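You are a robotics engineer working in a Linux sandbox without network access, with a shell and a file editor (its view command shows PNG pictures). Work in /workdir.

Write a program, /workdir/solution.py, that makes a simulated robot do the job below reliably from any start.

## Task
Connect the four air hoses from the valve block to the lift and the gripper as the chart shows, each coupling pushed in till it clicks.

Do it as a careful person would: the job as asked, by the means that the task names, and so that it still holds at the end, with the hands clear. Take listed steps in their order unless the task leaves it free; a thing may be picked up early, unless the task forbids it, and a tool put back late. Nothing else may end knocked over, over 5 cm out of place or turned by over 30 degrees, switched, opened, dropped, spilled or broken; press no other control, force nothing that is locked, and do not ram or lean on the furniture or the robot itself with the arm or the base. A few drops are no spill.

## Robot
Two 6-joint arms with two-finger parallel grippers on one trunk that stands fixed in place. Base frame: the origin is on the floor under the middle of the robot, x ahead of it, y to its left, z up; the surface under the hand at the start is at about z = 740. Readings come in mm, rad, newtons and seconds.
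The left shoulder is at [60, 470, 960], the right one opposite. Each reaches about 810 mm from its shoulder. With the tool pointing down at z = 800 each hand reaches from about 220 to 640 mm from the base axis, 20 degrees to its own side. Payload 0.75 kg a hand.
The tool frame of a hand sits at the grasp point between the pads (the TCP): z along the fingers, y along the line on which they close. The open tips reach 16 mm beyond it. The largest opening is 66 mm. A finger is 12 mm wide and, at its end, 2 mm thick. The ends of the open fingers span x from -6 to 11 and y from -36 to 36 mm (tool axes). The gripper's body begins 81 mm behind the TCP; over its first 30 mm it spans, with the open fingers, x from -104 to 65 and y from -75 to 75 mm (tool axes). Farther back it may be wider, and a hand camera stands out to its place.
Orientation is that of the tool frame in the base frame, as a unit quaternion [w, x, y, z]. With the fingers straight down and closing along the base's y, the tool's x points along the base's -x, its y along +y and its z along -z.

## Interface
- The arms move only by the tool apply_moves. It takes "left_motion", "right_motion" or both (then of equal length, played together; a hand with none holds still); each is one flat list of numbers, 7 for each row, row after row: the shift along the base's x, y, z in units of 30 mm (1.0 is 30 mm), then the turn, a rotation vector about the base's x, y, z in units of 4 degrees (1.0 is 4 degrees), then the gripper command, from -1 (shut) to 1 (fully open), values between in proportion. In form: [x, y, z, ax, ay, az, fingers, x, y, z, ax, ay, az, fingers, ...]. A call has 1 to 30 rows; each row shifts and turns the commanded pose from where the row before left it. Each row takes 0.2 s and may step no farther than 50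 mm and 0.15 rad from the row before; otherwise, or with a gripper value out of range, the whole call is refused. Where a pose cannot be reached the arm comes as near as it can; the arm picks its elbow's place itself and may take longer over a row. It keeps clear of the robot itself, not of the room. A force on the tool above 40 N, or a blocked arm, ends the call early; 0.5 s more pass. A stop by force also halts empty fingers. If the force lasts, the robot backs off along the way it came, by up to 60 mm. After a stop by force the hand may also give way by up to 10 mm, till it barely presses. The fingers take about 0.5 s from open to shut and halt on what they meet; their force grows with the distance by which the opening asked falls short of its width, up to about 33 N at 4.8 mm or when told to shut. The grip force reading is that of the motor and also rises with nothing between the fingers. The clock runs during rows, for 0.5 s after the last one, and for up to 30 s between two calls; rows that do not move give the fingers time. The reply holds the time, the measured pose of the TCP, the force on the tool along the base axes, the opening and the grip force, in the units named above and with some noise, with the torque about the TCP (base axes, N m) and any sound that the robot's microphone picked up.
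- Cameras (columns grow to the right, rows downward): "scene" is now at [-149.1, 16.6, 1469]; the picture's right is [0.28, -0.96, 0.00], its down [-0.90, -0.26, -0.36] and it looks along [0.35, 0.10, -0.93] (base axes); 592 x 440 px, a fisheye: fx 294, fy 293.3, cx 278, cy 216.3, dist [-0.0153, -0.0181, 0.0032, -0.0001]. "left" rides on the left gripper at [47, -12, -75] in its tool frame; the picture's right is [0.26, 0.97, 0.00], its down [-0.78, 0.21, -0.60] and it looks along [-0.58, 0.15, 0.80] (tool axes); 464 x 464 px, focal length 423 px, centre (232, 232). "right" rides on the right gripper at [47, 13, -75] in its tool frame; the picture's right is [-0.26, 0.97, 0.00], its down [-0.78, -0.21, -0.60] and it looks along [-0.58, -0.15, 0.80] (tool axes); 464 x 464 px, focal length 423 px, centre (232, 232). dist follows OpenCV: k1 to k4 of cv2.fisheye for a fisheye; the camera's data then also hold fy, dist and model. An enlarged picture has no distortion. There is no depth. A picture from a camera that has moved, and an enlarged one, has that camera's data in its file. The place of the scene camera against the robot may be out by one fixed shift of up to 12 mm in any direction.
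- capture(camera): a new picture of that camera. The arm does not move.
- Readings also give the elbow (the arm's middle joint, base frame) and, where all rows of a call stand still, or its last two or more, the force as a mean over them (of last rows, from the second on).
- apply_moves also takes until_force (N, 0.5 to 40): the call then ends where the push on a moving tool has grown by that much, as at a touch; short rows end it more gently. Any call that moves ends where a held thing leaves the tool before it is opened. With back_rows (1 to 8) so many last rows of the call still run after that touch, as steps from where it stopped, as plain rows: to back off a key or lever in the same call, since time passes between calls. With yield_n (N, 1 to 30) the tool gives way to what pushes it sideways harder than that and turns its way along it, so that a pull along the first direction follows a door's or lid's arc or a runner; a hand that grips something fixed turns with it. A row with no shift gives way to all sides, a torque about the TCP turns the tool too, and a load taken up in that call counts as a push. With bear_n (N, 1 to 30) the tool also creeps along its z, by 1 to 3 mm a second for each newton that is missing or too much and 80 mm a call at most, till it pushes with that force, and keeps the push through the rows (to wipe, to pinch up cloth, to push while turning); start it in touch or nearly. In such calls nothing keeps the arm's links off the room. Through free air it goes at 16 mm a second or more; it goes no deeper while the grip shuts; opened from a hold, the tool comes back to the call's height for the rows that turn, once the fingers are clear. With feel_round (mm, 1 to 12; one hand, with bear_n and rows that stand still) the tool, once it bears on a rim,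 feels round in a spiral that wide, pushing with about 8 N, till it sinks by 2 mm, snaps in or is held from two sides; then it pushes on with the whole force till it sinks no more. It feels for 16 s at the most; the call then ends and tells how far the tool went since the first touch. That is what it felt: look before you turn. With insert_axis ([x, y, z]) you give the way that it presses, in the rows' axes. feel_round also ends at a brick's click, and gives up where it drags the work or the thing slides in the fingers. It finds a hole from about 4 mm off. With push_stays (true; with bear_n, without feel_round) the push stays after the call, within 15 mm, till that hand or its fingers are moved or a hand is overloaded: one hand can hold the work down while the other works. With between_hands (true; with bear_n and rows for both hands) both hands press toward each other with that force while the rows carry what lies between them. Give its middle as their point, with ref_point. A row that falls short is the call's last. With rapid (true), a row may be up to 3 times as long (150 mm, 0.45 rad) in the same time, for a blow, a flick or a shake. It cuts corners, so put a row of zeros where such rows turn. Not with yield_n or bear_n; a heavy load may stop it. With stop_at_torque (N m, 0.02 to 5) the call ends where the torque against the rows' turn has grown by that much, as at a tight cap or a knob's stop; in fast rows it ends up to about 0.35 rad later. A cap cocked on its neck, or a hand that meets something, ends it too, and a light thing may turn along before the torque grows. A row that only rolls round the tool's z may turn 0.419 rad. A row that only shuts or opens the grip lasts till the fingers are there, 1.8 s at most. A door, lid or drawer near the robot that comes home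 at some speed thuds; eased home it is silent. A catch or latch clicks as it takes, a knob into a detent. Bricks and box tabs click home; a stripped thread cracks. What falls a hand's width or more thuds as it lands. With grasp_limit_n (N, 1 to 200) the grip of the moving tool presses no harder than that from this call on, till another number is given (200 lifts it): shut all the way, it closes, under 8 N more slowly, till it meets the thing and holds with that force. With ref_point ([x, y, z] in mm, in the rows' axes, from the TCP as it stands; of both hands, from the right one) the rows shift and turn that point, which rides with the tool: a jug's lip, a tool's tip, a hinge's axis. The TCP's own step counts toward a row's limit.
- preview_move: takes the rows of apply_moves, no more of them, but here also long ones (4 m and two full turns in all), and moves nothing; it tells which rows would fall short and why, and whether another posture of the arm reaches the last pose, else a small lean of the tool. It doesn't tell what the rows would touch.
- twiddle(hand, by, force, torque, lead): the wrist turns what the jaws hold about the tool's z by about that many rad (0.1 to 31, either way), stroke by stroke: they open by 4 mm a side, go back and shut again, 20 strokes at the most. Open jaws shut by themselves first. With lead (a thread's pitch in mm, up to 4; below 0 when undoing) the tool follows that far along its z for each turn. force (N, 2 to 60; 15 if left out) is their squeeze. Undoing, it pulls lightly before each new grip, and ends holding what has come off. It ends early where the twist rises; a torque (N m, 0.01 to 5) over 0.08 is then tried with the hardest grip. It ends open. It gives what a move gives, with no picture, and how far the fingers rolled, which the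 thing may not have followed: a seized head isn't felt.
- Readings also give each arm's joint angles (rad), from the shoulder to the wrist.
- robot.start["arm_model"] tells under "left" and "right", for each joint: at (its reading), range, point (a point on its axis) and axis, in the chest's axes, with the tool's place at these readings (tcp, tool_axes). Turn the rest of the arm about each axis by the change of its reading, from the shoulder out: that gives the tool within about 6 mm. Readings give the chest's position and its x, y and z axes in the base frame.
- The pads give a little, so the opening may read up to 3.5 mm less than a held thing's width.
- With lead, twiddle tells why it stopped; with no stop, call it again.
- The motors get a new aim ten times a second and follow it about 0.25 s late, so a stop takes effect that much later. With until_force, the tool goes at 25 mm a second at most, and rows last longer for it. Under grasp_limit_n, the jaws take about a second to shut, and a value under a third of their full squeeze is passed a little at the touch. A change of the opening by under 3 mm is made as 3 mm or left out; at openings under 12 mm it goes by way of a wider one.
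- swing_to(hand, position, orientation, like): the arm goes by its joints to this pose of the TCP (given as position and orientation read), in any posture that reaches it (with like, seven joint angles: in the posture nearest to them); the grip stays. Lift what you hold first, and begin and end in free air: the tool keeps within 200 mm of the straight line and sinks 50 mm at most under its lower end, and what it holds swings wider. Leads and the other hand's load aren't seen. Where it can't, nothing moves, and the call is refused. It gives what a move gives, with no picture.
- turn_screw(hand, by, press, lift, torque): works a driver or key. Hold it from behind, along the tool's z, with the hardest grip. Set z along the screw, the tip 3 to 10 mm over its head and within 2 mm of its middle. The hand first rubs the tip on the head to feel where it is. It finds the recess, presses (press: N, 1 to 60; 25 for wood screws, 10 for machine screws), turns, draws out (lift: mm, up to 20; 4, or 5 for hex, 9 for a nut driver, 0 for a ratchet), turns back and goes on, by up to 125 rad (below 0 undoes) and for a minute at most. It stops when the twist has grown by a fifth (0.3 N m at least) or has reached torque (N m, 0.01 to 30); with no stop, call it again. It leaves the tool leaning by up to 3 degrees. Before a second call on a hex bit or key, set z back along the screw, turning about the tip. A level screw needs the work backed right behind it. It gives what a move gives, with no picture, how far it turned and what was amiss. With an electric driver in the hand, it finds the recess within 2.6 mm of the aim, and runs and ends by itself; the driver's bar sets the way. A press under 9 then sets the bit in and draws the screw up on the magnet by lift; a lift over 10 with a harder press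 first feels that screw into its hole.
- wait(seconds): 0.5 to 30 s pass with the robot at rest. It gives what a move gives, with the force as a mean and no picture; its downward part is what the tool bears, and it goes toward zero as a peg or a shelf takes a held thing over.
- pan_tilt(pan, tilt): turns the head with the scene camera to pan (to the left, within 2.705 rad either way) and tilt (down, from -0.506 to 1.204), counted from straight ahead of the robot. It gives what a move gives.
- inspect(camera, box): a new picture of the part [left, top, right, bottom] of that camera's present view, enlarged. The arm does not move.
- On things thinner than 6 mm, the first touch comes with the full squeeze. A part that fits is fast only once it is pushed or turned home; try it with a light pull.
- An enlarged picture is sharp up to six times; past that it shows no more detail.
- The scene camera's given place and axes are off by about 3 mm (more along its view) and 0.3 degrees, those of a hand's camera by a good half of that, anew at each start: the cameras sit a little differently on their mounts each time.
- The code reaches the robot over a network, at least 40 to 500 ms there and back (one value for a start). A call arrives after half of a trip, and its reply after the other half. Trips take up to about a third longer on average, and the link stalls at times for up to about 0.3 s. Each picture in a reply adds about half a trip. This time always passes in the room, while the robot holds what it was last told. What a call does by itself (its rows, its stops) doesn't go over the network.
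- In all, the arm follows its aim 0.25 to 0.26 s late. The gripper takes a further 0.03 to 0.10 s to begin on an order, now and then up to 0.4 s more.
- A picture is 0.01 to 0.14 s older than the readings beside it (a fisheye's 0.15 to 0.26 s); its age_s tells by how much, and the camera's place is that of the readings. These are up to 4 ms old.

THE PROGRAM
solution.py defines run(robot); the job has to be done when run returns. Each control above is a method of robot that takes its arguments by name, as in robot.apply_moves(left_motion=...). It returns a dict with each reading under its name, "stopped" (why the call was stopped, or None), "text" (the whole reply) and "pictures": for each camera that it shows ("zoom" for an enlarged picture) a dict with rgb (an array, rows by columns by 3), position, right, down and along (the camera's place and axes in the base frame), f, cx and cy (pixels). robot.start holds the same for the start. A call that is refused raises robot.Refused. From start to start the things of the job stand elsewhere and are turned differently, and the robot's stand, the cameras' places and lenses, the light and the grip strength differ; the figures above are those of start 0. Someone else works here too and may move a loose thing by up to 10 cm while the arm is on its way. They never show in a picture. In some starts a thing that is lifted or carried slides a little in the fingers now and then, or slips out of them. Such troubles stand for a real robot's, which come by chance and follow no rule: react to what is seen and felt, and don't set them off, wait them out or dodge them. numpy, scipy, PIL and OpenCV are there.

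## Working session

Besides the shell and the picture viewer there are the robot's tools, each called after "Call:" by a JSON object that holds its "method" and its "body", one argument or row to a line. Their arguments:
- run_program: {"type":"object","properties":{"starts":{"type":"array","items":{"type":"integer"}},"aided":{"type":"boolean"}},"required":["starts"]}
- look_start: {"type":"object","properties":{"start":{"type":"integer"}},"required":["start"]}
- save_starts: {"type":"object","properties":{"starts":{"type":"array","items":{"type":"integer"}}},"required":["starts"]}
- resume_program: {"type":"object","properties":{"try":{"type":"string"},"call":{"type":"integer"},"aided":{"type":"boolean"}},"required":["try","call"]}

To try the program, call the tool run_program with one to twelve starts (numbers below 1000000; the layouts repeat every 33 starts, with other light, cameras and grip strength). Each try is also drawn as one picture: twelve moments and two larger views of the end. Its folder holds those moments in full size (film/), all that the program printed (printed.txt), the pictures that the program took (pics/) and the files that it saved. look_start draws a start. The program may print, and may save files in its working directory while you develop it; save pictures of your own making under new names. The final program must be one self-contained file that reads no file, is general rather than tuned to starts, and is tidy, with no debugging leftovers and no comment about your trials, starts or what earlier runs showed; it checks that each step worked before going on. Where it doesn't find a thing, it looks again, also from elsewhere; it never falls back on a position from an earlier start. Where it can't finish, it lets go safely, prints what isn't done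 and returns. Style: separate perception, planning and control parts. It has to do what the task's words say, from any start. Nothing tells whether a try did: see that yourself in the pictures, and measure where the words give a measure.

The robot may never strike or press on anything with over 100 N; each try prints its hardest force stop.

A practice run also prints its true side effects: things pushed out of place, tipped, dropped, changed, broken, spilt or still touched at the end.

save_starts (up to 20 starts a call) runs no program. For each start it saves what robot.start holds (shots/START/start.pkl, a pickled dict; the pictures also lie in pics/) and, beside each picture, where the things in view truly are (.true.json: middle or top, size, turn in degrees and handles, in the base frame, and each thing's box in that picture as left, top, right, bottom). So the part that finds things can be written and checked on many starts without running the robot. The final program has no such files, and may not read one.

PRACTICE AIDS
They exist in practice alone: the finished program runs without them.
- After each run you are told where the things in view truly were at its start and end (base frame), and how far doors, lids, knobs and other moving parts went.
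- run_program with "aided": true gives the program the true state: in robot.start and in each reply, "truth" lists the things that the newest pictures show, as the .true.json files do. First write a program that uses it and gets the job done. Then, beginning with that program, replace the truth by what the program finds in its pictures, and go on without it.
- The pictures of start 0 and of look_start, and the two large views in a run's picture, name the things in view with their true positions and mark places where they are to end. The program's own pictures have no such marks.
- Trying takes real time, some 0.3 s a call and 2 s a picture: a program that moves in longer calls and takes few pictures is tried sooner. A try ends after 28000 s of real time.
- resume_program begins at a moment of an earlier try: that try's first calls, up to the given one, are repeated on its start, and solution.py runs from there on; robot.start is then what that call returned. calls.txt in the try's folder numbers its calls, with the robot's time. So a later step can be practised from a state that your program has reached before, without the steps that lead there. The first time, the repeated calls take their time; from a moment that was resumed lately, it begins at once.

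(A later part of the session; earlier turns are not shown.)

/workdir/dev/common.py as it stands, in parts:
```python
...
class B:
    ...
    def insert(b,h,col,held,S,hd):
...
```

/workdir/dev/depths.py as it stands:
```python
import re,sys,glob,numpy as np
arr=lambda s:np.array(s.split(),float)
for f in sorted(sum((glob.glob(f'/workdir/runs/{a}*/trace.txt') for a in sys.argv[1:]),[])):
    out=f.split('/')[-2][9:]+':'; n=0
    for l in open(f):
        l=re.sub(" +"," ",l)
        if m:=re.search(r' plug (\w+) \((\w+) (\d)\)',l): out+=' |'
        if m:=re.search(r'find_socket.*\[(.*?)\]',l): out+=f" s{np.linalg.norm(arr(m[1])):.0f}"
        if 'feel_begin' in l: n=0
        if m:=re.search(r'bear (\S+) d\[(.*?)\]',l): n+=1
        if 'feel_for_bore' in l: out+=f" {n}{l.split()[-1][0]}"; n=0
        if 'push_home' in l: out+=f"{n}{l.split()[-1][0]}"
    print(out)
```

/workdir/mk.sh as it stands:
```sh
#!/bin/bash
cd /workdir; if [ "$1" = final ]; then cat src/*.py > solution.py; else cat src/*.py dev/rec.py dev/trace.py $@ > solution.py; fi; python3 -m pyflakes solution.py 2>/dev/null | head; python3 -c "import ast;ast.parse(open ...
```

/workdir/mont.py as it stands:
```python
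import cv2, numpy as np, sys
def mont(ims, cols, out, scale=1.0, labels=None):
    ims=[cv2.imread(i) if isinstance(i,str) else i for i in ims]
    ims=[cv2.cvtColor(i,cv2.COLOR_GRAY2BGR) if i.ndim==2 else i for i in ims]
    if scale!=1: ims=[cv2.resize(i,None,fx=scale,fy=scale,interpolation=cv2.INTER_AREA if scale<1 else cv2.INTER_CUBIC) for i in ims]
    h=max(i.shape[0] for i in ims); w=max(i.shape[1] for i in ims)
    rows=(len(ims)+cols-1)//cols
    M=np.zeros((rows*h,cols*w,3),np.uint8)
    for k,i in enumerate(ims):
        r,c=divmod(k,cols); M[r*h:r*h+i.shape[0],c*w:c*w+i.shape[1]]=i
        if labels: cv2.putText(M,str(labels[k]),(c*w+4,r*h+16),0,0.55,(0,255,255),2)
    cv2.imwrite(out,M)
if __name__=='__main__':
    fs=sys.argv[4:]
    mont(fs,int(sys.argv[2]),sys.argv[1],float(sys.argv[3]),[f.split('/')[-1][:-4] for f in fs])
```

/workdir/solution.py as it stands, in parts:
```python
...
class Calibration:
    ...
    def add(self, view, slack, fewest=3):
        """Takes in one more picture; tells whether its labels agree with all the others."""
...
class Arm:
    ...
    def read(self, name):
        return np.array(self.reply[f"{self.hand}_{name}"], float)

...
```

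Call:
{"method": "run_program", "body": {
  "starts": [265,266,275,277,278,279,280,281,282,287,289,292]
}}

```text
start 265: the program ran to its end; ended at 911 s after 397 calls; force stops 0; side effects: none; picture: runs/037_start265/film.png
truly, at the start (base frame, mm): yellow hose middle [553.0, 435.0, 743.0]; yellow coupling middle [446.0, 470.0, 746.0], turned -94.0 degrees; yellow coupling middle [442.0, 418.0, 746.0], turned -94.0 degrees; green hose middle [531.0, -207.0, 743.0]; green coupling middle [422.0, -231.0, 746.0], turned -64.0 degrees; green coupling middle [444.0, -278.0, 746.0], turned -64.0 degrees; blue hose middle [563.0, 343.0, 743.0]; blue coupling middle [452.0, 330.0, 746.0], turned -70.0 degrees; blue coupling middle [470.0, 282.0, 746.0], turned -70.0 degrees; red hose middle [492.0, -395.0, 743.0]; red coupling middle [382.0, -374.0, 746.0], turned -87.0 degrees; red coupling middle [384.0, -426.0, 746.0], turned -87.0 degrees
truly, at the end (base frame, mm): yellow hose middle [459.0, 41.0, 823.0]; yellow coupling middle [389.0, 106.0, 808.0], turned 27.0 degrees; yellow coupling middle [534.0, 85.0, 808.0], turned -153.0 degrees; green hose middle [447.0, 74.0, 869.0]; green coupling middle [534.0, 35.0, 808.0], turned -61.0 degrees; green coupling middle [389.0, 162.0, 808.0], turned 165.0 degrees; blue hose middle [504.0, -97.0, 836.0]; blue coupling middle [534.0, -15.0, 808.0], turned -101.0 degrees; blue coupling middle [389.0, -114.0, 808.0], turned -33.0 degrees; red hose middle [465.0, -99.0, 841.0]; red coupling middle [534.0, -65.0, 808.0], turned -26.0 degrees; red coupling middle [389.0, -58.0, 808.0], turned -156.0 degrees
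All four hoses are connected.

start 266: the program ran to its end; ended at 996 s after 399 calls; force stops 0; side effects: none; picture: runs/037_start266/film.png
truly, at the start (base frame, mm): yellow hose middle [522.0, 365.0, 743.0]; yellow coupling middle [402.0, 381.0, 746.0], turned -89.0 degrees; yellow coupling middle [427.0, 325.0, 746.0], turned -90.0 degrees; green hose middle [429.0, -208.0, 744.0]; green coupling middle [316.0, -226.0, 746.0], turned -60.0 degrees; blue hose middle [570.0, 271.0, 743.0]; blue coupling middle [474.0, 276.0, 746.0], turned -71.0 degrees; blue coupling middle [454.0, 233.0, 746.0], turned -77.0 degrees; red hose middle [447.0, -532.0, 743.0]; hose chart middle [713.0, 43.0, 873.0], turned -81.0 degrees
truly, at the end (base frame, mm): yellow hose middle [456.0, -9.0, 824.0]; yellow coupling middle [389.0, 56.0, 808.0], turned -6.0 degrees; yellow coupling middle [534.0, 35.0, 808.0], turned -157.0 degrees; green hose middle [427.0, 19.0, 848.0]; green coupling middle [534.0, -15.0, 808.0], turned -15.0 degrees; green coupling middle [389.0, 112.0, 808.0], turned -174.0 degrees; blue hose middle [487.0, -137.0, 815.0]; blue coupling middle [534.0, -65.0, 808.0], turned -153.0 degrees; blue coupling middle [389.0, -164.0, 808.0], turned 68.0 degrees; red hose middle [460.0, -115.0, 899.0]; red coupling middle [534.0, -115.0, 808.0], turned -29.0 degrees; red coupling middle [389.0, -108.0, 808.0], turned 134.0 degrees
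All four hoses are connected.

start 275: the program ran to its end; ended at 1005 s after 419 calls; force stops 0; side effects: none; picture: runs/037_start275/film.png
truly, at the start (base frame, mm): yellow hose middle [422.0, 305.0, 743.0]; yellow coupling middle [328.0, 367.0, 746.0], turned -110.0 degrees; yellow coupling middle [310.0, 318.0, 746.0], turned -110.0 degrees; green hose middle [473.0, -281.0, 743.0]; green coupling middle [363.0, -299.0, 746.0], turned -67.0 degrees; green coupling middle [383.0, -347.0, 746.0], turned -67.0 degrees; blue hose middle [553.0, 179.0, 743.0]; blue coupling middle [455.0, 152.0, 746.0], turned -75.0 degrees; blue coupling middle [468.0, 102.0, 746.0], turned -75.0 degrees; red hose middle [584.0, -391.0, 743.0]; red coupling middle [477.0, -359.0, 746.0], turned -93.0 degrees; red coupling middle [475.0, -411.0, 746.0], turned -93.0 degrees; hose chart middle [738.0, 8.0, 873.0], turned -82.0 degrees
truly, at the end (base frame, mm): yellow hose middle [461.0, 80.0, 872.0]; yellow coupling middle [389.0, 56.0, 808.0], turned -24.0 degrees; yellow coupling middle [534.0, 35.0, 808.0], turned -160.0 degrees; green hose middle [451.0, 27.0, 849.0]; green coupling middle [534.0, -15.0, 807.0], turned -107.0 degrees; green coupling middle [389.0, 113.0, 808.0], turned 167.0 degrees; blue hose middle [504.0, -143.0, 841.0]; blue coupling middle [534.0, -65.0, 808.0], turned -127.0 degrees; blue coupling middle [389.0, -164.0, 808.0], turned 13.0 degrees; red hose middle [474.0, -67.0, 813.0]; red coupling middle [534.0, -115.0, 808.0], turned -63.0 degrees; red coupling middle [389.0, -108.0, 808.0], turned 151.0 degrees
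All four hoses are connected.

start 277: the program ran to its end; ended at 877 s after 397 calls; force stops 0; side effects: none; picture: runs/037_start277/film.png
truly, at the start (base frame, mm): yellow hose middle [365.0, 281.0, 744.0]; yellow coupling middle [296.0, 361.0, 746.0], turned -126.0 degrees; yellow coupling middle [266.0, 319.0, 746.0], turned -126.0 degrees; green hose middle [448.0, -263.0, 743.0]; green coupling middle [338.0, -282.0, 746.0], turned -67.0 degrees; green coupling middle [358.0, -330.0, 746.0], turned -67.0 degrees; blue hose middle [472.0, 297.0, 743.0]; blue coupling middle [364.0, 268.0, 746.0], turned -62.0 degrees; blue coupling middle [389.0, 222.0, 746.0], turned -62.0 degrees; red hose middle [454.0, -382.0, 743.0]; red coupling middle [342.0, -387.0, 746.0], turned -74.0 degrees; red coupling middle [356.0, -437.0, 746.0], turned -74.0 degrees; hose chart middle [673.0, -126.0, 873.0], turned -100.0 degrees
truly, at the end (base frame, mm): yellow hose middle [398.0, 35.0, 802.0]; yellow coupling middle [484.0, 35.0, 808.0], turned -68.0 degrees; yellow coupling middle [339.0, 56.0, 808.0], turned -166.0 degrees; green hose middle [412.0, 32.0, 879.0]; green coupling middle [484.0, -15.0, 808.0], turned -80.0 degrees; green coupling middle [339.0, 112.0, 807.0], turned 138.0 degrees; blue hose middle [447.0, -138.0, 821.0]; blue coupling middle [484.0, -65.0, 808.0], turned -121.0 degrees; blue coupling middle [339.0, -164.0, 808.0], turned 23.0 degrees; red hose middle [417.0, -55.0, 828.0]; red coupling middle [484.0, -115.0, 808.0], turned -29.0 degrees
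All four hoses are connected.

start 278: the program ran to its end; ended at 840 s after 391 calls; force stops 0; side effects: none; picture: runs/037_start278/film.png
truly, at the start (base frame, mm): yellow hose middle [456.0, 265.0, 743.0]; yellow coupling middle [345.0, 283.0, 746.0], turned -113.0 degrees; green hose middle [499.0, -309.0, 743.0]; green coupling middle [388.0, -308.0, 746.0], turned -77.0 degrees; green coupling middle [399.0, -358.0, 746.0], turned -77.0 degrees; blue hose middle [453.0, 124.0, 743.0]; blue coupling middle [353.0, 174.0, 746.0], turned -103.0 degrees; blue coupling middle [341.0, 123.0, 746.0], turned -103.0 degrees; red hose middle [448.0, -482.0, 743.0]; red coupling middle [338.0, -461.0, 746.0], turned -87.0 degrees; red coupling middle [341.0, -513.0, 746.0], turned -87.0 degrees; hose chart middle [714.0, -180.0, 873.0], turned -81.0 degrees
truly, at the end (base frame, mm): yellow hose middle [425.0, 40.0, 855.0]; yellow coupling middle [339.0, 6.0, 807.0], turned 163.0 degrees; yellow coupling middle [484.0, -15.0, 808.0], turned 27.0 degrees; green hose middle [425.0, -2.0, 887.0]; green coupling middle [484.0, -65.0, 808.0], turned -81.0 degrees; green coupling middle [339.0, 62.0, 808.0], turned 157.0 degrees; blue hose middle [451.0, -192.0, 831.0]; blue coupling middle [484.0, -115.0, 808.0], turned -99.0 degrees; blue coupling middle [339.0, -214.0, 808.0], turned 17.0 degrees; red hose middle [418.0, -106.0, 826.0]; red coupling middle [484.0, -165.0, 808.0], turned -35.0 degrees; red coupling middle [339.0, -158.0, 808.0], turned 155.0 degrees
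All four hoses are connected.

start 279: the program ran to its end; ended at 1023 s after 474 calls; force stops 0; side effects: none; picture: runs/037_start279/film.png
truly, at the start (base frame, mm): yellow hose middle [432.0, 377.0, 743.0]; yellow coupling middle [324.0, 349.0, 746.0], turned -62.0 degrees; yellow coupling middle [349.0, 303.0, 746.0], turned -62.0 degrees; green hose middle [412.0, -311.0, 743.0]; green coupling middle [301.0, -298.0, 746.0], turned -84.0 degrees; blue hose middle [439.0, 202.0, 743.0]; blue coupling middle [334.0, 242.0, 746.0], turned -98.0 degrees; blue coupling middle [327.0, 191.0, 746.0], turned -98.0 degrees; red hose middle [433.0, -515.0, 743.0]; red coupling middle [325.0, -485.0, 746.0], turned -92.0 degrees; red coupling middle [323.0, -537.0, 746.0], turned -92.0 degrees; hose chart middle [680.0, -175.0, 873.0], turned -108.0 degrees
truly, at the end (base frame, mm): yellow hose middle [428.0, -36.0, 820.0]; yellow coupling middle [484.0, -15.0, 808.0], turned 174.0 degrees; green hose middle [449.0, 27.0, 830.0]; green coupling middle [339.0, 62.0, 808.0], turned 176.0 degrees; green coupling middle [484.0, -65.0, 808.0], turned -42.0 degrees; blue hose middle [384.0, -137.0, 874.0]; blue coupling middle [339.0, -214.0, 808.0], turned 28.0 degrees; blue coupling middle [483.0, -115.0, 808.0], turned -156.0 degrees; red hose middle [417.0, -105.0, 828.0]; red coupling middle [484.0, -165.0, 808.0], turned -28.0 degrees; red coupling middle [339.0, -158.0, 808.0], turned 152.0 degrees
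blue hose: stopped in row 12 (left hand): the held thing left the tool; the commanded pose is now the measured one
All four hoses are connected.

start 280: the program ran to its end; ended at 937 s after 407 calls; force stops 0; side effects: none; picture: runs/037_start280/film.png
truly, at the start (base frame, mm): yellow hose middle [439.0, 340.0, 743.0]; yellow coupling middle [327.0, 342.0, 746.0], turned -78.0 degrees; yellow coupling middle [338.0, 291.0, 746.0], turned -78.0 degrees; green hose middle [437.0, -375.0, 743.0]; blue hose middle [454.0, 108.0, 743.0]; blue coupling middle [350.0, 68.0, 746.0], turned -56.0 degrees; blue coupling middle [379.0, 25.0, 746.0], turned -56.0 degrees; red hose middle [376.0, -560.0, 743.0]; notebook middle [699.0, -590.0, 746.0], turned -96.0 degrees; hose chart middle [714.0, -153.0, 873.0], turned -93.0 degrees
truly, at the end (base frame, mm): yellow hose middle [326.0, -105.0, 835.0]; yellow coupling middle [433.0, -65.0, 808.0], turned 27.0 degrees; yellow coupling middle [289.0, -45.0, 808.0], turned -149.0 degrees; green hose middle [399.0, -29.0, 829.0]; green coupling middle [289.0, 12.0, 808.0], turned 152.0 degrees; green coupling middle [434.0, -115.0, 808.0], turned -74.0 degrees; blue hose middle [384.0, -243.0, 828.0]; blue coupling middle [434.0, -165.0, 808.0], turned -164.0 degrees; red hose middle [368.0, -158.0, 821.0]; red coupling middle [434.0, -215.0, 808.0], turned -26.0 degrees; red coupling middle [289.0, -208.0, 808.0], turned 136.0 degrees
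All four hoses are connected.

start 281: the program ran to its end; ended at 1177 s after 529 calls; force stops 0; side effects: none; picture: runs/037_start281/film.png
truly, at the start (base frame, mm): yellow hose middle [477.0, 282.0, 743.0]; yellow coupling middle [365.0, 285.0, 746.0], turned -78.0 degrees; yellow coupling middle [376.0, 234.0, 746.0], turned -78.0 degrees; green hose middle [262.0, -339.0, 744.0]; blue hose middle [393.0, 140.0, 743.0]; blue coupling middle [282.0, 133.0, 746.0], turned -73.0 degrees; blue coupling middle [297.0, 83.0, 746.0], turned -73.0 degrees; red hose middle [430.0, -461.0, 743.0]; red coupling middle [325.0, -500.0, 746.0], turned -56.0 degrees; red coupling middle [354.0, -543.0, 746.0], turned -56.0 degrees; hose chart middle [649.0, -189.0, 873.0], turned -71.0 degrees
truly, at the end (base frame, mm): yellow hose middle [349.0, -95.0, 818.0]; yellow coupling middle [434.0, -65.0, 808.0], turned -6.0 degrees; green hose middle [410.0, -41.0, 820.0]; green coupling middle [289.0, 12.0, 807.0], turned -22.0 degrees; green coupling middle [434.0, -115.0, 808.0], turned -56.0 degrees; blue hose middle [390.0, -249.0, 832.0]; blue coupling middle [434.0, -165.0, 808.0], turned -165.0 degrees; blue coupling middle [289.0, -264.0, 808.0], turned 42.0 degrees; red hose middle [365.0, -151.0, 837.0]; red coupling middle [434.0, -215.0, 808.0], turned -26.0 degrees; red coupling middle [289.0, -208.0, 808.0], turned 152.0 degrees
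All four hoses are connected.

start 282: the program ran to its end; ended at 893 s after 418 calls; force stops 0; side effects: none; picture: runs/037_start282/film.png
truly, at the start (base frame, mm): yellow hose middle [304.0, 307.0, 744.0]; green hose middle [441.0, -369.0, 744.0]; green coupling middle [351.0, -304.0, 746.0], turned -113.0 degrees; green coupling middle [331.0, -352.0, 746.0], turned -113.0 degrees; blue hose middle [300.0, 323.0, 744.0]; red hose middle [423.0, -440.0, 743.0]; red coupling middle [313.0, -463.0, 746.0], turned -66.0 degrees; red coupling middle [335.0, -510.0, 746.0], turned -65.0 degrees; hose chart middle [660.0, -21.0, 873.0], turned -86.0 degrees
truly, at the end (base frame, mm): yellow hose middle [383.0, 71.0, 810.0]; green hose middle [399.0, 69.0, 828.0]; green coupling middle [289.0, 112.0, 808.0], turned 146.0 degrees; blue hose middle [399.0, -159.0, 851.0]; blue coupling middle [289.0, -164.0, 808.0], turned 88.0 degrees; blue coupling middle [434.0, -65.0, 808.0], turned -147.0 degrees; red hose middle [366.0, -56.0, 824.0]; red coupling middle [434.0, -115.0, 808.0], turned 4.0 degrees; red coupling middle [289.0, -108.0, 808.0], turned 124.0 degrees
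All four hoses are connected.

start 287: the program ran to its end; ended at 1049 s after 458 calls; force stops 0; side effects: none; picture: runs/037_start287/film.png
truly, at the start (base frame, mm): yellow hose middle [530.0, 382.0, 743.0]; yellow coupling middle [419.0, 389.0, 746.0], turned -80.0 degrees; green hose middle [455.0, -330.0, 743.0]; green coupling middle [352.0, -287.0, 746.0], turned -100.0 degrees; green coupling middle [344.0, -338.0, 746.0], turned -100.0 degrees; blue hose middle [517.0, 168.0, 743.0]; blue coupling middle [420.0, 217.0, 746.0], turned -108.0 degrees; blue coupling middle [404.0, 167.0, 746.0], turned -108.0 degrees; red hose middle [526.0, -407.0, 743.0]; red coupling middle [414.0, -403.0, 746.0], turned -79.0 degrees; red coupling middle [424.0, -454.0, 746.0], turned -79.0 degrees
truly, at the end (base frame, mm): yellow hose middle [530.0, 72.0, 874.0]; yellow coupling middle [439.0, 56.0, 808.0], turned -30.0 degrees; yellow coupling middle [584.0, 35.0, 808.0], turned -120.0 degrees; green hose middle [524.0, 55.0, 894.0]; green coupling middle [584.0, -15.0, 808.0], turned -46.0 degrees; green coupling middle [439.0, 112.0, 807.0], turned 158.0 degrees; blue hose middle [540.0, -141.0, 832.0]; blue coupling middle [584.0, -65.0, 808.0], turned 117.0 degrees; blue coupling middle [439.0, -164.0, 808.0], turned -40.0 degrees; red hose middle [533.0, -66.0, 821.0]; red coupling middle [439.0, -108.0, 808.0], turned -158.0 degrees; red coupling middle [584.0, -115.0, 808.0], turned -35.0 degrees
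All four hoses are connected.

start 289: the program ran to its end; ended at 1060 s after 451 calls; force stops 0; side effects: none; picture: runs/037_start289/film.png
truly, at the start (base frame, mm): yellow hose middle [552.0, 390.0, 743.0]; yellow coupling middle [440.0, 389.0, 746.0], turned -76.0 degrees; yellow coupling middle [453.0, 339.0, 746.0], turned -76.0 degrees; green hose middle [438.0, -249.0, 748.0]; green coupling middle [336.0, -204.0, 746.0], turned -96.0 degrees; green coupling middle [331.0, -256.0, 746.0], turned -96.0 degrees; blue hose middle [493.0, 299.0, 743.0]; blue coupling middle [383.0, 277.0, 746.0], turned -65.0 degrees; blue coupling middle [405.0, 230.0, 746.0], turned -65.0 degrees; red hose middle [515.0, -278.0, 743.0]; red coupling middle [403.0, -271.0, 746.0], turned -80.0 degrees; red coupling middle [412.0, -322.0, 746.0], turned -80.0 degrees
truly, at the end (base frame, mm): yellow hose middle [489.0, 86.0, 825.0]; yellow coupling middle [534.0, 85.0, 808.0], turned -153.0 degrees; yellow coupling middle [389.0, 106.0, 808.0], turned 85.0 degrees; green hose middle [494.0, 111.0, 818.0]; green coupling middle [389.0, 162.0, 808.0], turned 132.0 degrees; green coupling middle [534.0, 35.0, 808.0], turned -27.0 degrees; blue hose middle [492.0, -85.0, 820.0]; blue coupling middle [534.0, -15.0, 808.0], turned -103.0 degrees; blue coupling middle [389.0, -114.0, 808.0], turned 72.0 degrees; red hose middle [452.0, -67.0, 896.0]; red coupling middle [534.0, -65.0, 808.0], turned -24.0 degrees
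All four hoses are connected.

start 292: the program ran to its end; ended at 928 s after 398 calls; force stops 0; side effects: none; picture: runs/037_start292/film.png
truly, at the start (base frame, mm): yellow hose middle [520.0, 416.0, 743.0]; yellow coupling middle [409.0, 404.0, 746.0], turned -70.0 degrees; yellow coupling middle [426.0, 355.0, 746.0], turned -70.0 degrees; green hose middle [462.0, -295.0, 743.0]; green coupling middle [361.0, -246.0, 746.0], turned -103.0 degrees; green coupling middle [350.0, -296.0, 746.0], turned -103.0 degrees; blue hose middle [524.0, 222.0, 743.0]; blue coupling middle [417.0, 192.0, 746.0], turned -61.0 degrees; blue coupling middle [442.0, 147.0, 746.0], turned -61.0 degrees; red hose middle [585.0, -483.0, 743.0]
truly, at the end (base frame, mm): yellow hose middle [454.0, -11.0, 829.0]; yellow coupling middle [534.0, 35.0, 808.0], turned -158.0 degrees; green hose middle [493.0, 62.0, 818.0]; green coupling middle [389.0, 112.0, 807.0], turned 113.0 degrees; green coupling middle [534.0, -15.0, 808.0], turned -82.0 degrees; blue hose middle [500.0, -145.0, 829.0]; blue coupling middle [534.0, -65.0, 808.0], turned -119.0 degrees; blue coupling middle [389.0, -164.0, 808.0], turned 9.0 degrees; red hose middle [481.0, -73.0, 819.0]; red coupling middle [389.0, -108.0, 808.0], turned 159.0 degrees; red coupling middle [534.0, -115.0, 808.0], turned -30.0 degrees
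All four hoses are connected.
```

```bash
cd /workdir; python3 dev/depths.py 037; for s in 265 266 275 277 278 279 280 281 282 287 289 292; do echo $s $(grep protrusion runs/037_start$s/trace.txt | tail -8 | sed 's/.*-> //') sweeps $(grep -c sweep runs/037_start$s/trace.txt) $(grep END runs/037_start$s/trace.txt | cut -c18-); done; cat > dev/ends.py <<'E'
import sys,glob,cv2,numpy as np
sys.path.insert(0,'/workdir')
from mont import mont
ims=[];names=[]
for st in sys.argv[2:]:
    fs=sorted(glob.glob(f'/workdir/runs/{sys.argv[1]}_start{st}/pics/*.png'),key=lambda f:int(f.split('/')[-1].split('_')[0]))[-3:]
    for f in fs: ims.append(cv2.resize(cv2.imread(f),(300,300),interpolation=cv2.INTER_AREA)[70:260]); names.append(st)
mont(ims,6,'/workdir/tmp/a.png',1,names)
E
python3 dev/ends.py 037 265 266 275 277 278 279 280 281 282 287 289 292
```

```text
265: | s1 4F s1 2T6T | s2 3T6T | s1 2T6T | s1 2T5T | s1 2T6T | s3 2T6T | s2 4F s3 2T6T | s0 2T5T
266: | s2 3T5T | s2 3T6T | s1 s1 2T6T | s0 4F s1 2T5T | s3 s1 2T5T | s1 2T5T | s1 2T5T | s1 2T5T
275: | s2 s2 2T5T | s2 3T6T | s2 s2 2T16F s2 s3 2T6T | s1 2T6T | s1 2T6T | s1 s1 2T5T | s2 2T6T | s1 s1 2T6T
277: | s2 4F s1 3T5T | s1 2T5T | s1 3T6T | s1 2T6T | s1 2T6T | s1 2T8T | s2 2T6T | s1 2T5T
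278: | s2 s1 2T5T | s1 4F s1 4F s1 4F s1 2T5T | s6 s2 2T6T | s1 2T4T | s2 2T5T | s1 3T5T | s2 3T6T | s0 2T5T
279: | s2 4F s2 4F s2 2T6T | s2 2T5T | s2 s2 2T6T | s1 4F s1 2T5T | s2 s2 4F s2 2T5T | s2 4F s1 2T6T | s6 s3 2T5T | s1 2T6T
280: | s2 s1 3T8T | s2 2T5T | s2 s1 3T6T | s3 2T5T | s3 3T5T | s1 2T5T | s7 s3 2T5T | s1 4F s1 2T6T
281: | s1 2T6T | s2 4F s2 4F s3 4F s3 4F s2 4F s2 2T5T | s1 4F s1 3T8T | s1 2T6T | s3 4F s4 3T6T | s0 4F s1 2T6T | s3 4F s3 2T9T | s1 4T8T
282: | s2 3T6T | s0 4F s3 4F s1 4F s0 2T5T | s1 2T4T | s6 s2 2T6T | s1 2T6T | s1 2T6T | s2 s0 4F s5 2T6T | s1 2T5T
287: | s2 4F s2 4F s3 2T6T | s1 2T5T | s1 2T5T | s2 3T6T | s2 s2 3T13T | s1 3T5T | s2 2T6T | s1 2T4T
289: | s2 4F s2 4F s2 4F s2 2T6T | s1 2T5T | s2 2T6T | s1 2T5T | s1 4F s1 3T6T | s3 2T5T | s3 2T5T | s2 4F s2 2T5T
292: | s2 s2 2T6T | s1 2T6T | s2 3T8T | s1 4F s1 2T5T | s1 2T5T | s1 s1 2T5T | s4 s1 3T5T | s0 2T5T
265 -0.75 -0.52 -0.46 -0.84 -0.29 -0.54 -0.48 -0.42 sweeps 0 END cpu 42 wall 2025 plugged 8
266 -0.48 -0.44 -0.52 -0.53 -0.66 -0.59 -0.62 -0.52 sweeps 0 END cpu 46 wall 2120 plugged 8
275 -0.41 -0.16 -0.35 -0.48 -0.46 -0.21 -0.59 -0.49 sweeps 1 END cpu 44 wall 2235 plugged 8
277 -0.90 -1.26 -1.17 -0.74 -0.81 -0.64 -0.94 -0.78 sweeps 0 END cpu 42 wall 1983 plugged 8
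278 -0.69 -0.61 -0.68 -0.68 -0.83 -0.84 -0.71 -0.84 sweeps 0 END cpu 43 wall 1914 plugged 8
279 -0.74 -0.77 -0.56 -0.80 -0.71 -0.24 -0.74 -0.62 sweeps 0 END cpu 50 wall 2357 plugged 8
280 -0.60 -1.14 -0.93 -0.74 -0.40 -0.98 -0.88 -0.46 sweeps 0 END cpu 43 wall 2133 plugged 8
281 -0.77 -0.81 -0.89 -0.84 -0.19 -0.65 -0.69 -0.49 sweeps 0 END cpu 52 wall 2606 plugged 8
282 -0.47 -0.72 -0.46 -0.58 -0.88 -0.83 -0.66 -0.90 sweeps 0 END cpu 45 wall 2112 plugged 8
287 -0.50 -0.21 -0.52 -0.25 -0.45 -0.58 -0.24 -0.45 sweeps 0 END cpu 48 wall 2277 plugged 8
289 -0.48 -0.28 -0.05 -0.49 -0.64 -0.40 -0.66 -0.33 sweeps 0 END cpu 44 wall 2226 plugged 8
292 -0.46 -0.63 -0.59 -0.56 -0.30 -0.68 -0.51 -0.07 sweeps 0 END cpu 43 wall 2057 plugged 8
```

View /workdir/tmp/a.png

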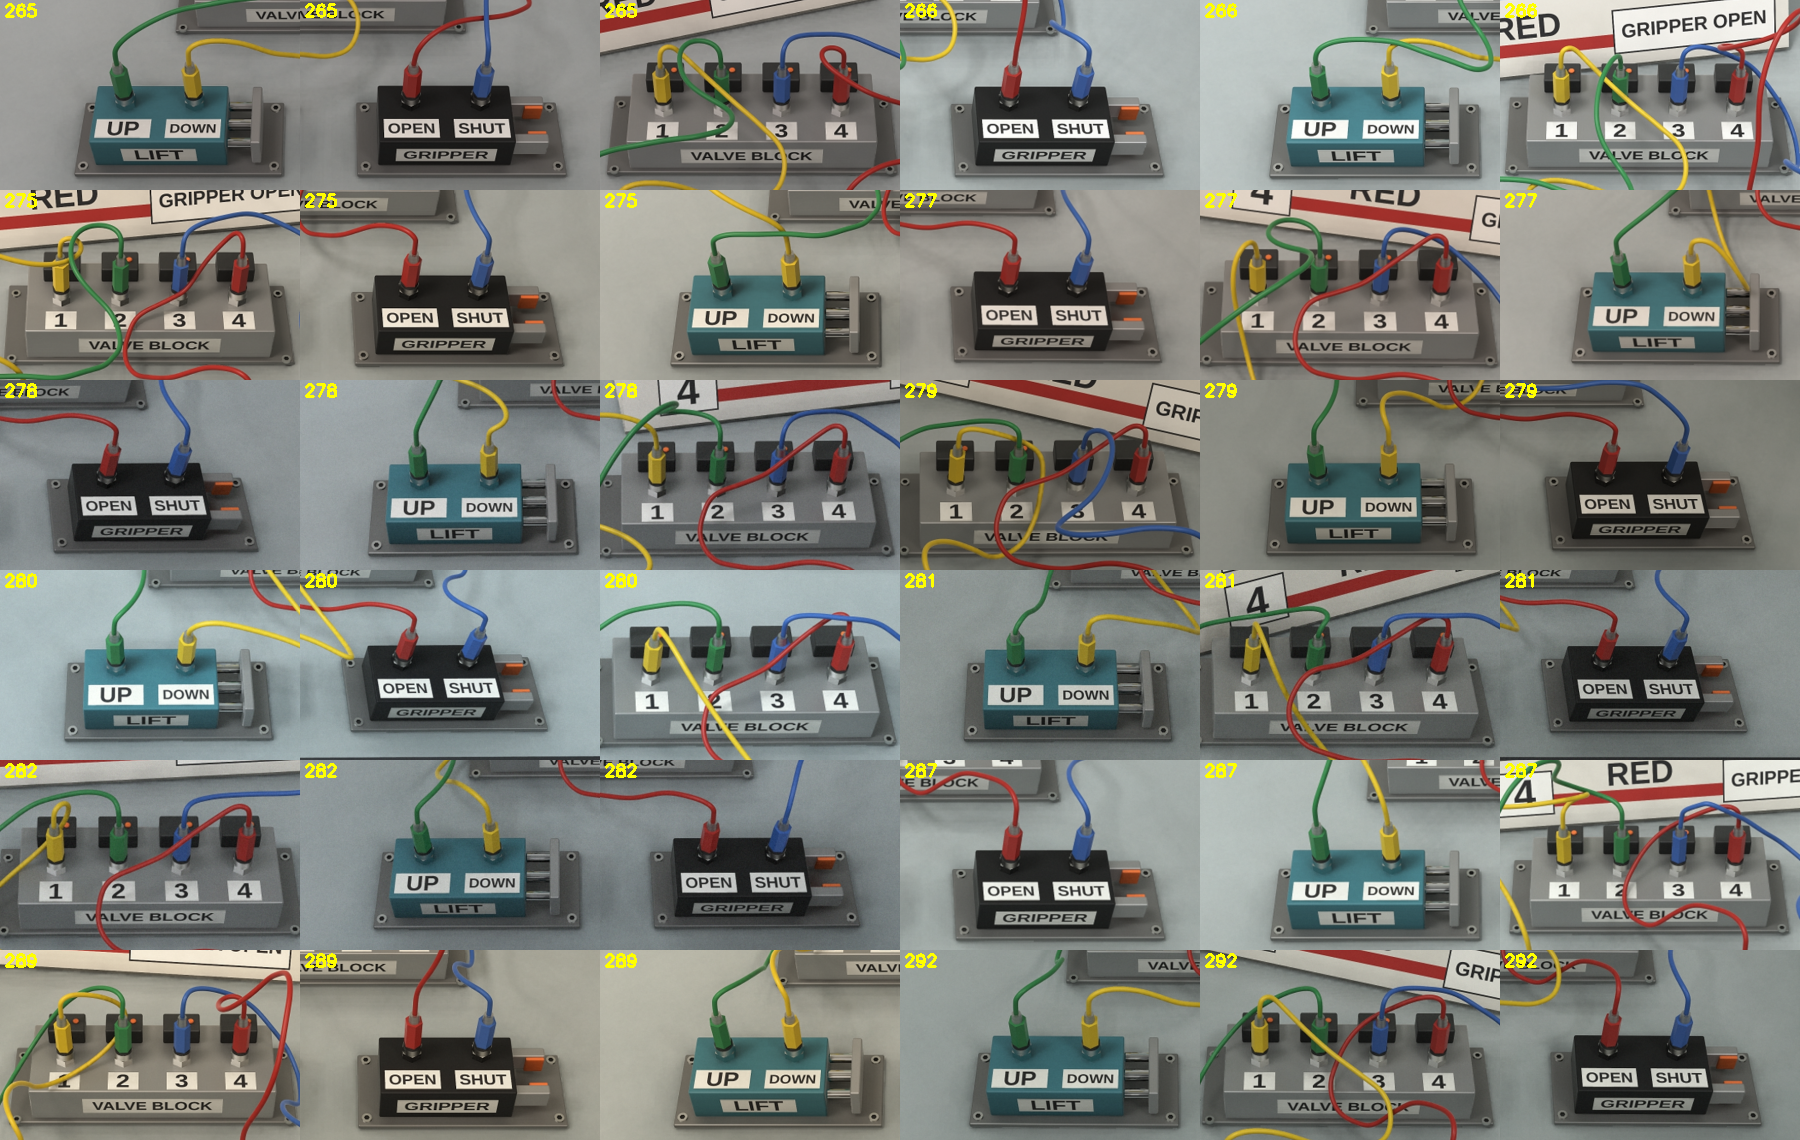

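```bash
cd /workdir; cat src/a_geometry.py; ./mk.sh final; python3 - <<'E'
import re,ast
s=open('/workdir/solution.py').read(); t=ast.parse(s)
names=set()
for n in ast.walk(t):
    if isinstance(n,(ast.FunctionDef,ast.ClassDef)): names.add(n.name)
    if isinstance(n,ast.Name) and isinstance(n.ctx,ast.Store): names.add(n.id)
    if isinstance(n,ast.Attribute) and isinstance(n.ctx,ast.Store): names.add(n.attr)
print([n for n in names if len(re.findall(rf'\b{n}\b',s))<2])
E
awk 'length>120{print FILENAME":"FNR": "length}' src/*.py | tr '\n' ' '
```

```text
import contextlib
import functools
import itertools
import math
import re
from collections import namedtuple

import cv2
import numpy as np
from scipy import ndimage
from scipy.optimize import least_squares, linear_sum_assignment
from scipy.spatial import cKDTree
from scipy.spatial.transform import Rotation

# ======================================================================================
# Geometry (mm and rad)
# ======================================================================================

HANDS = ("left", "right")
OTHER = {"left": "right", "right": "left"}
SIDE = {"left": 1.0, "right": -1.0}
UP = np.array([0.0, 0.0, 1.0])
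DEG = np.pi / 180
JOINTS = [0, 1, 3, 4, 5, 6]


def norm(v):
    return np.linalg.norm(v, axis=-1)


def unit(v):
    v = np.asarray(v, float)
    return v / np.maximum(norm(v), 1e-9)[..., None]


def wrap(angle):
    return (angle + np.pi) % (2 * np.pi) - np.pi


def turn(vector):
    return cv2.Rodrigues(np.asarray(vector, float))[0]


def turn_vector(matrix):
    return Rotation.from_matrix(matrix).as_rotvec()


def turn_x(angle):
    c, s = math.cos(angle), math.sin(angle)
    return np.array([[1.0, 0.0, 0.0], [0.0, c, -s], [0.0, s, c]])


def turn_y(angle):
    c, s = math.cos(angle), math.sin(angle)
    return np.array([[c, 0.0, s], [0.0, 1.0, 0.0], [-s, 0.0, c]])


def turn_z(angle):
    c, s = math.cos(angle), math.sin(angle)
    return np.array([[c, -s, 0.0], [s, c, 0.0], [0.0, 0.0, 1.0]])


def turn_between(a, b):
    """The shortest turn that takes direction a to direction b."""
    axis = np.cross(a, b)
    return turn(unit(axis) * np.arctan2(norm(axis), np.dot(a, b)))


def orthonormal(matrix):
    u, _, vt = np.linalg.svd(matrix)
    return u @ vt


def heading_of(v):
    return np.arctan2(v[1], v[0])


def direction(heading):
    return turn_z(heading)[:, 0]


def level(v):
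    return v * np.array([1.0, 1.0, 0.0])


def tool_axes(heading, lean):
    """Fingers down, then leaned so that they point toward the heading."""
    return turn_z(heading) @ turn_y(np.pi - lean)


class Kinematics:
    """Closed-form kinematics of one arm, sized from the robot's own arm model."""

    def __init__(self, model, chest):
        at = np.array(model["at"])[JOINTS]
        points = np.array(model["point"])[JOINTS] + chest
        axes = np.array(model["axis"])[JOINTS]
        tcp = np.array(model["tcp"]) + chest
        self.low, self.high = np.array(model["range"])[JOINTS].T
        self.shoulder = points[1]
        upper, fore, hand = points[2] - points[1], points[4] - points[2], tcp - points[4]
        self.upper, self.fore, self.hand = norm(upper), norm(fore), norm(hand)
        self.sign = np.sign([axes[0][2], 1, 1, axes[3] @ fore, 1, axes[5] @ hand])
        outward = turn_z(self.sign[0] * at[0])[:, 0]
        self.crank = np.arctan2(upper @ outward, upper[2]) - at[1]

    def chain(self, q):
        """Elbow, wrist, TCP, tool axes and the six joint axes."""
        a = q * self.sign
        base = turn_z(a[0])
        elbow = self.shoulder + base @ turn_y(a[1] + self.crank)[:, 2] * self.upper
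        fore = base @ turn_y(a[1] + a[2] - np.pi / 2) @ turn_x(a[3])
        wrist = elbow + fore[:, 0] * self.fore
        tool = fore @ turn_y(a[4]) @ turn_x(a[5]) @ turn_y(np.pi / 2)
        axes = np.array([UP, base[:, 1], base[:, 1], fore[:, 0], fore[:, 1], tool[:, 2]])
        return elbow, wrist, wrist + tool[:, 2] * self.hand, tool, axes * self.sign[:, None]

    def pose(self, q):
        return self.chain(q)[2:4]

    def jacobian(self, q, point=None):
        elbow, wrist, tcp, _, axes = self.chain(q)
        pivots = np.array([self.shoulder, self.shoulder, elbow, wrist, wrist, wrist])
        return np.vstack([np.cross(axes, (tcp if point is None else point) - pivots).T, axes.T])

    def step(self, q, position, axes, damping=10.0):
        """The small change of the joints that takes the tool from posture q to a pose close by."""
        here, turned = self.pose(q)
        slope = self.jacobian(q) * np.array([1, 1, 1, 150, 150, 150])[:, None]
        miss = np.r_[position - here, 150 * turn_vector(axes @ turned.T)]
        return np.linalg.solve(slope.T @ slope + damping ** 2 * np.eye(6), slope.T @ miss)

    def arm_angles(self, wrist):
        """The first three joints for this place of the wrist, or None if it is out of reach."""
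        d = wrist - self.shoulder
        reach = norm(d)
        if not 60 < reach < self.upper + self.fore - 0.5:
            return None
        at_shoulder = np.arccos((self.upper ** 2 + reach ** 2 - self.fore ** 2) / (2 * self.upper * reach))
        at_elbow = np.arccos((self.upper ** 2 + self.fore ** 2 - reach ** 2) / (2 * self.upper * self.fore))
        slope = np.arccos(d[2] / reach) - at_shoulder
        return np.array([heading_of(d) * self.sign[0], slope - self.crank, np.pi - at_elbow + self.crank])

    def solve(self, position, axes, margin=0.15):
        """The posture for this pose, clear of the joints' limits and of a straight wrist; or None."""
        arm = self.arm_angles(position - axes[:, 2] * self.hand)
        if arm is None:
            return None
        fore = turn_z(arm[0] * self.sign[0]) @ turn_y(arm[1] + arm[2] - np.pi / 2)
        m = fore.T @ axes @ turn_y(-np.pi / 2)
        wrist = [np.arctan2(m[1, 0], -m[2, 0]), np.arccos(np.clip(m[0, 0], -1, 1)), np.arctan2(m[0, 1], m[0, 2])]
        q = np.r_[arm, wrist * self.sign[3:]]
        return q if self.leeway(q) > margin else None

    def leeway(self, q):
        """How far a posture is from a joint limit, a straight elbow and a straight wrist."""
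        return min(np.min(q - self.low), np.min(self.high - q), q[2] - self.crank - 0.2, q[4] - 0.1)

    def shifted(self, q, shift, swivel=np.zeros(3), margin=0.03):
        """The posture that continues q with the tool moved by `shift` and turned by `swivel`, or None."""
        position, axes = self.pose(q)
        moved = self.solve(position + shift, turn(swivel) @ axes, margin)
        return moved if moved is not None and np.abs(moved - q).max() < 1.3 else None
['run', 'wrap']
src/b_parts.py:159: 124 src/d_hoses.py:37: 121 src/d_hoses.py:78: 122 src/d_hoses.py:190: 121 src/d_hoses.py:220: 129 src/d_hoses.py:228: 123 src/d_hoses.py:248: 124 src/d_hoses.py:303: 121 src/e_plan.py:44: 121 src/e_plan.py:77: 121 src/e_plan.py:98: 126 src/e_plan.py:177: 124 src/e_plan.py:190: 122 src/e_plan.py:216: 121 src/e_plan.py:252: 123 src/e_plan.py:279: 122 src/e_plan.py:331: 130 src/e_plan.py:334: 133 src/e_plan.py:343: 123 src/e_plan.py:387: 127 src/e_plan.py:429: 122 src/f_arm.py:160: 122 src/f_arm.py:230: 121 src/f_arm.py:256: 121 src/f_plug.py:34: 121 src/f_plug.py:59: 121 src/f_plug.py:114: 127 src/g_job.py:43: 129 src/g_job.py:83: 124 src/g_job.py:92: 128 src/g_job.py:190: 126 src/g_job.py:211: 122 src/g_job.py:236: 121 src/g_job.py:242: 122 src/g_job.py:296: 124 src/g_job.py:324: 123 src/g_job.py:417: 124 
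```

```bash
cd /workdir; awk 'length>120{print FILENAME":"FNR":"$0}' src/*.py | sed 's/^src\///'; sed -n 66,159p src/b_parts.py
```

```text
b_parts.py:159:    return Coupling(point + 1.2 * HOSE_BEND * (np.sin(first) - np.sin(last)) * ahead - drop * UP + TAIL_LENGTH * axis, axis)
d_hoses.py:37:        view.cache["mask", colour] = np.uint8((amount > PURITIES[colour] * chroma(view)[1] + 4) & (amount > 0.45 * peak))
d_hoses.py:78:    """Where the colour ends near each outline point, unless at another hose: (points, normals, pixels) of those found."""
d_hoses.py:190:    patches = [(view, view.rays(pixel)) for view in views for pixel in thick_patches(view, colour, view.scale(near))[:5]]
d_hoses.py:220:        view.cache["gap", colour] = cv2.distanceTransform(1 - mask, cv2.DIST_L2, 5) - cv2.distanceTransform(mask, cv2.DIST_L2, 5)
d_hoses.py:228:    """Follows the hose from a coupling to its other end. Returns evenly spaced points, NaN where it isn't clearly seen."""
d_hoses.py:248:    sides = [unit(np.cross(np.gradient(path, axis=0), path - view.position)) * (off_hose(view, colour, path) < 2.4)[:, None]
d_hoses.py:303:            return np.r_[loosely(c), c.middle[1] / 1.5, c.axis[1] / 0.01, firmness @ (coupling.middle - expected.middle)]
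e_plan.py:44:    return (norm(a[..., :, None, :3] - b[..., None, :, :3]) - a[..., :, None, 3] - b[..., None, :, 3]).min(axis=(-1, -2))
e_plan.py:77:        return Room([bench._replace(middle=min(bench.middle[2], underside - bench.half[2]) * UP), *others], self.spheres)
e_plan.py:98:    """The fingers cross a coupling in direction `inward`, to `depth` beyond its axis, leaning toward the nipple by `tilt`."""
e_plan.py:177:        """Postures from q on along a straight line, as far as the arm can follow it; `swivel` turns the tool on the way."""
e_plan.py:190:        """Postures that slacken a hose caught on the hand and then tip the hand to this lean, as far as there is room."""
e_plan.py:216:                if middles[:, 2].min() > self.bench + 135 and np.min(self.airspace.distance(middles) - local[:, 3]) > 30:
e_plan.py:252:            return next((q for q in postures if q is not None and room.ease(self.spheres(hand, q, held=held)) > 0.2), None)
e_plan.py:279:            costs[hand, tilt, 1] = 0.7 * rank + sum(cost if whose == hand else min(cost, 15) for cost, whose, *_ in steps)
e_plan.py:331:            if not 480 < norm(place - other.shoulder) < 700 or norm(place - anchor) > held.rest or self.room.distance(place) < 45:
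e_plan.py:334:                axes = tool_axes(heading_of(place - kinematics.shoulder) + SIDE[hand] * swing * DEG, lean * DEG) @ turn_z(roll * DEG)
e_plan.py:343:                # A free coupling is best taken as it hangs; a hose where it runs straight, since it keeps a bend for long.
e_plan.py:387:        """The posture that lays the held coupling on a free part of the bench within the hose's reach of `anchor`; or None."""
e_plan.py:429:        choices = sorted(itertools.product(*(range(len(self.BULGES) if hand in goals else 1) for hand in HANDS)), key=sum)
f_arm.py:160:            self.send({hand: [self.arms[hand].command_for(np.array([np.interp(mark, covered, joint) for joint in path.T]))
f_arm.py:230:            self.mounts[hand] = axes.T @ (self.whole[hand].read_position - position), axes.T @ self.whole[hand].read_axes
f_arm.py:256:            whole.read_position, whole.read_axes, whole.joints = position + axes @ place, axes @ mount, arm.read_joints()
f_plug.py:34:        self.driver.follow({self.hand: [self.posture_at(self.socket + height * UP) for height in (100, 70, 40, 15)]}, 18)
f_plug.py:59:            if job.planner.insertion(hand, job.check_hold(hand), self.socket, job.planner.room, self.heading)[1] is None:
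f_plug.py:114:        path = self.job.planner.sweep(self.hand, self.arm.held, self.heading, self.mouth, stroke, self.job.room_for(self.hand))
g_job.py:43:        return next((self.socket(port) + height * UP for port in self.wiring.get(self.colour, ()) if port in self.plugged), None)
g_job.py:83:        """Opens the fingers a little, draws them back and raises the hand; it gives way to a hose that has caught on it."""
g_job.py:92:                self.driver.follow({hand: self.planner.giving_way(hand, arm.goal(), pull, lean * DEG, self.room_for(hand))}, 12)
g_job.py:190:            repeats = sum(norm(position - p) < 20 and norm(turn_vector(axes @ a.T)) < 25 * DEG for p, a in self.failed_grasps)
g_job.py:211:        overviews = [self.eyes.close_up("scene", np.array([400, y, self.calibration.bench]), 620) for y in (0, 360, -360)]
g_job.py:236:        """Follows the hose from its plugged end to its loose one; returns a grasp there, or None, and the last views."""
g_job.py:242:            course = trace_hose(seen, self.colour, Coupling(anchor - TAIL_LENGTH * UP, -UP), self.calibration.bench)[::-1]
g_job.py:296:        prospects = self.planner.prospects([taker], self.open_sockets(), [arm.held] if pluggable(arm.held) else IDEAL_HOLDS)
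g_job.py:324:        """Passes the hose's loose end to the other hand: by the coupling if that hand can plug it in, else by the hose."""
g_job.py:417:        seen = any(protrusion(view, colour, socket) is not None for view in self.look_at(hand, socket, 200, BENCH_VIEWS, 3))


class Chart:
    """The leaning card. Each row has a valve port's number, a coloured bar and where the hose goes."""

    ROWS = (193, 139, 85, 31)
    NUMBER, BAR, GOAL = (-177, -123), (-123, 41), (41, 197)

    def __init__(self, foot, yaw):
        self.foot, self.axes = np.array(foot, float), turn_z(yaw) @ turn_y(29.5 * DEG)

    def point(self, right, up):
        return self.foot + self.axes @ [0, -right, up]

    def bar_ends(self):
        return np.array([[self.point(right, row - 7) for right in self.BAR] for row in self.ROWS])

    def fields(self, column):
        """Corners of the writing in one column, row by row."""
        half = (column[1] - column[0]) / 2 - 4
        return [rectangle(self.point(np.mean(column), row), 16.5 * self.axes[:, 2], half * self.axes[:, 1])
                for row in self.ROWS]

    def box(self):
        return Box(self.point(0, 150) + 40 * self.axes[:, 0], self.axes, [52, 222, 162])


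class Coupling:
    """Middle of the hex body, direction of the nipple, and direction of one hex corner.

    With a `lead` it stands for a piece of hose, gripped in the coupling's stead, that far behind it."""

    def __init__(self, middle, axis, corner=None, lead=0.0):
        self.middle, self.axis, self.lead = np.array(middle, float), unit(axis), lead
        if corner is None:
            corner = np.cross(self.axis, UP if abs(self.axis[2]) < 0.99 else [1, 0, 0])
        self.corner = unit(corner - self.axis * (self.axis @ corner))

    @property
    def tip(self):
        return self.middle + self.axis * (HEX_HALF + NIPPLE_LENGTH)

    @property
    def tail(self):
        return self.middle - self.axis * TAIL_LENGTH

    @property
    def rest(self):
        """The length of hose behind the tail."""
        return HOSE_LENGTH - (self.lead + TAIL_LENGTH if self.lead else 0)

    def along(self, distances):
        return self.middle + np.asarray(distances, float)[..., None] * self.axis

    def moved(self, position, axes):
        return Coupling(position + axes @ self.middle, axes @ self.axis, axes @ self.corner, self.lead)

    def seen_from(self, position, axes):
        return self.moved(-axes.T @ position, axes.T)

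    def nudged(self, change):
        axes = turn(change[3:])
        return Coupling(self.middle + change[:3], axes @ self.axis, axes @ self.corner)

    def frame(self):
        return np.array([self.axis, self.corner, np.cross(self.axis, self.corner)])

    def to_world(self, points):
        return self.middle + np.asarray(points, float) @ self.frame

    def circle(self, distance, radius, count):
        angles = np.arange(count) * 2 * np.pi / count
        return self.to_world(np.c_[np.full(count, distance), radius * np.cos(angles), radius * np.sin(angles)])

    def dangling_mate(self):
        """About where the hose's other coupling hangs when only this one is held."""
        return hanging_from(self.tail, -self.axis, self.rest)

    def on_offer(self):
        """About where a second hand can take over: at the coupling if the hose is held, else at the hose."""
        if self.lead:
            return hanging_from(self.middle, self.axis, self.lead)
        return Coupling(self.tail - HANDY_LEAD * self.axis, self.axis, lead=HANDY_LEAD)


def hanging_from(point, outward, length):
    """About where a coupling hangs on so much hose, which leaves a point in this direction."""
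    first = np.arccos(np.clip(-outward[2], -1, 1)) / 2
    last = 2 * np.arctan(np.tan(first / 2) * np.exp(-length / HOSE_BEND))
    ahead = unit(level(outward))
    axis = np.sin(2 * last) * ahead - np.cos(2 * last) * UP
    drop = length - 2 * HOSE_BEND * (np.cos(last) - np.cos(first))
    return Coupling(point + 1.2 * HOSE_BEND * (np.sin(first) - np.sin(last)) * ahead - drop * UP + TAIL_LENGTH * axis, axis)
```

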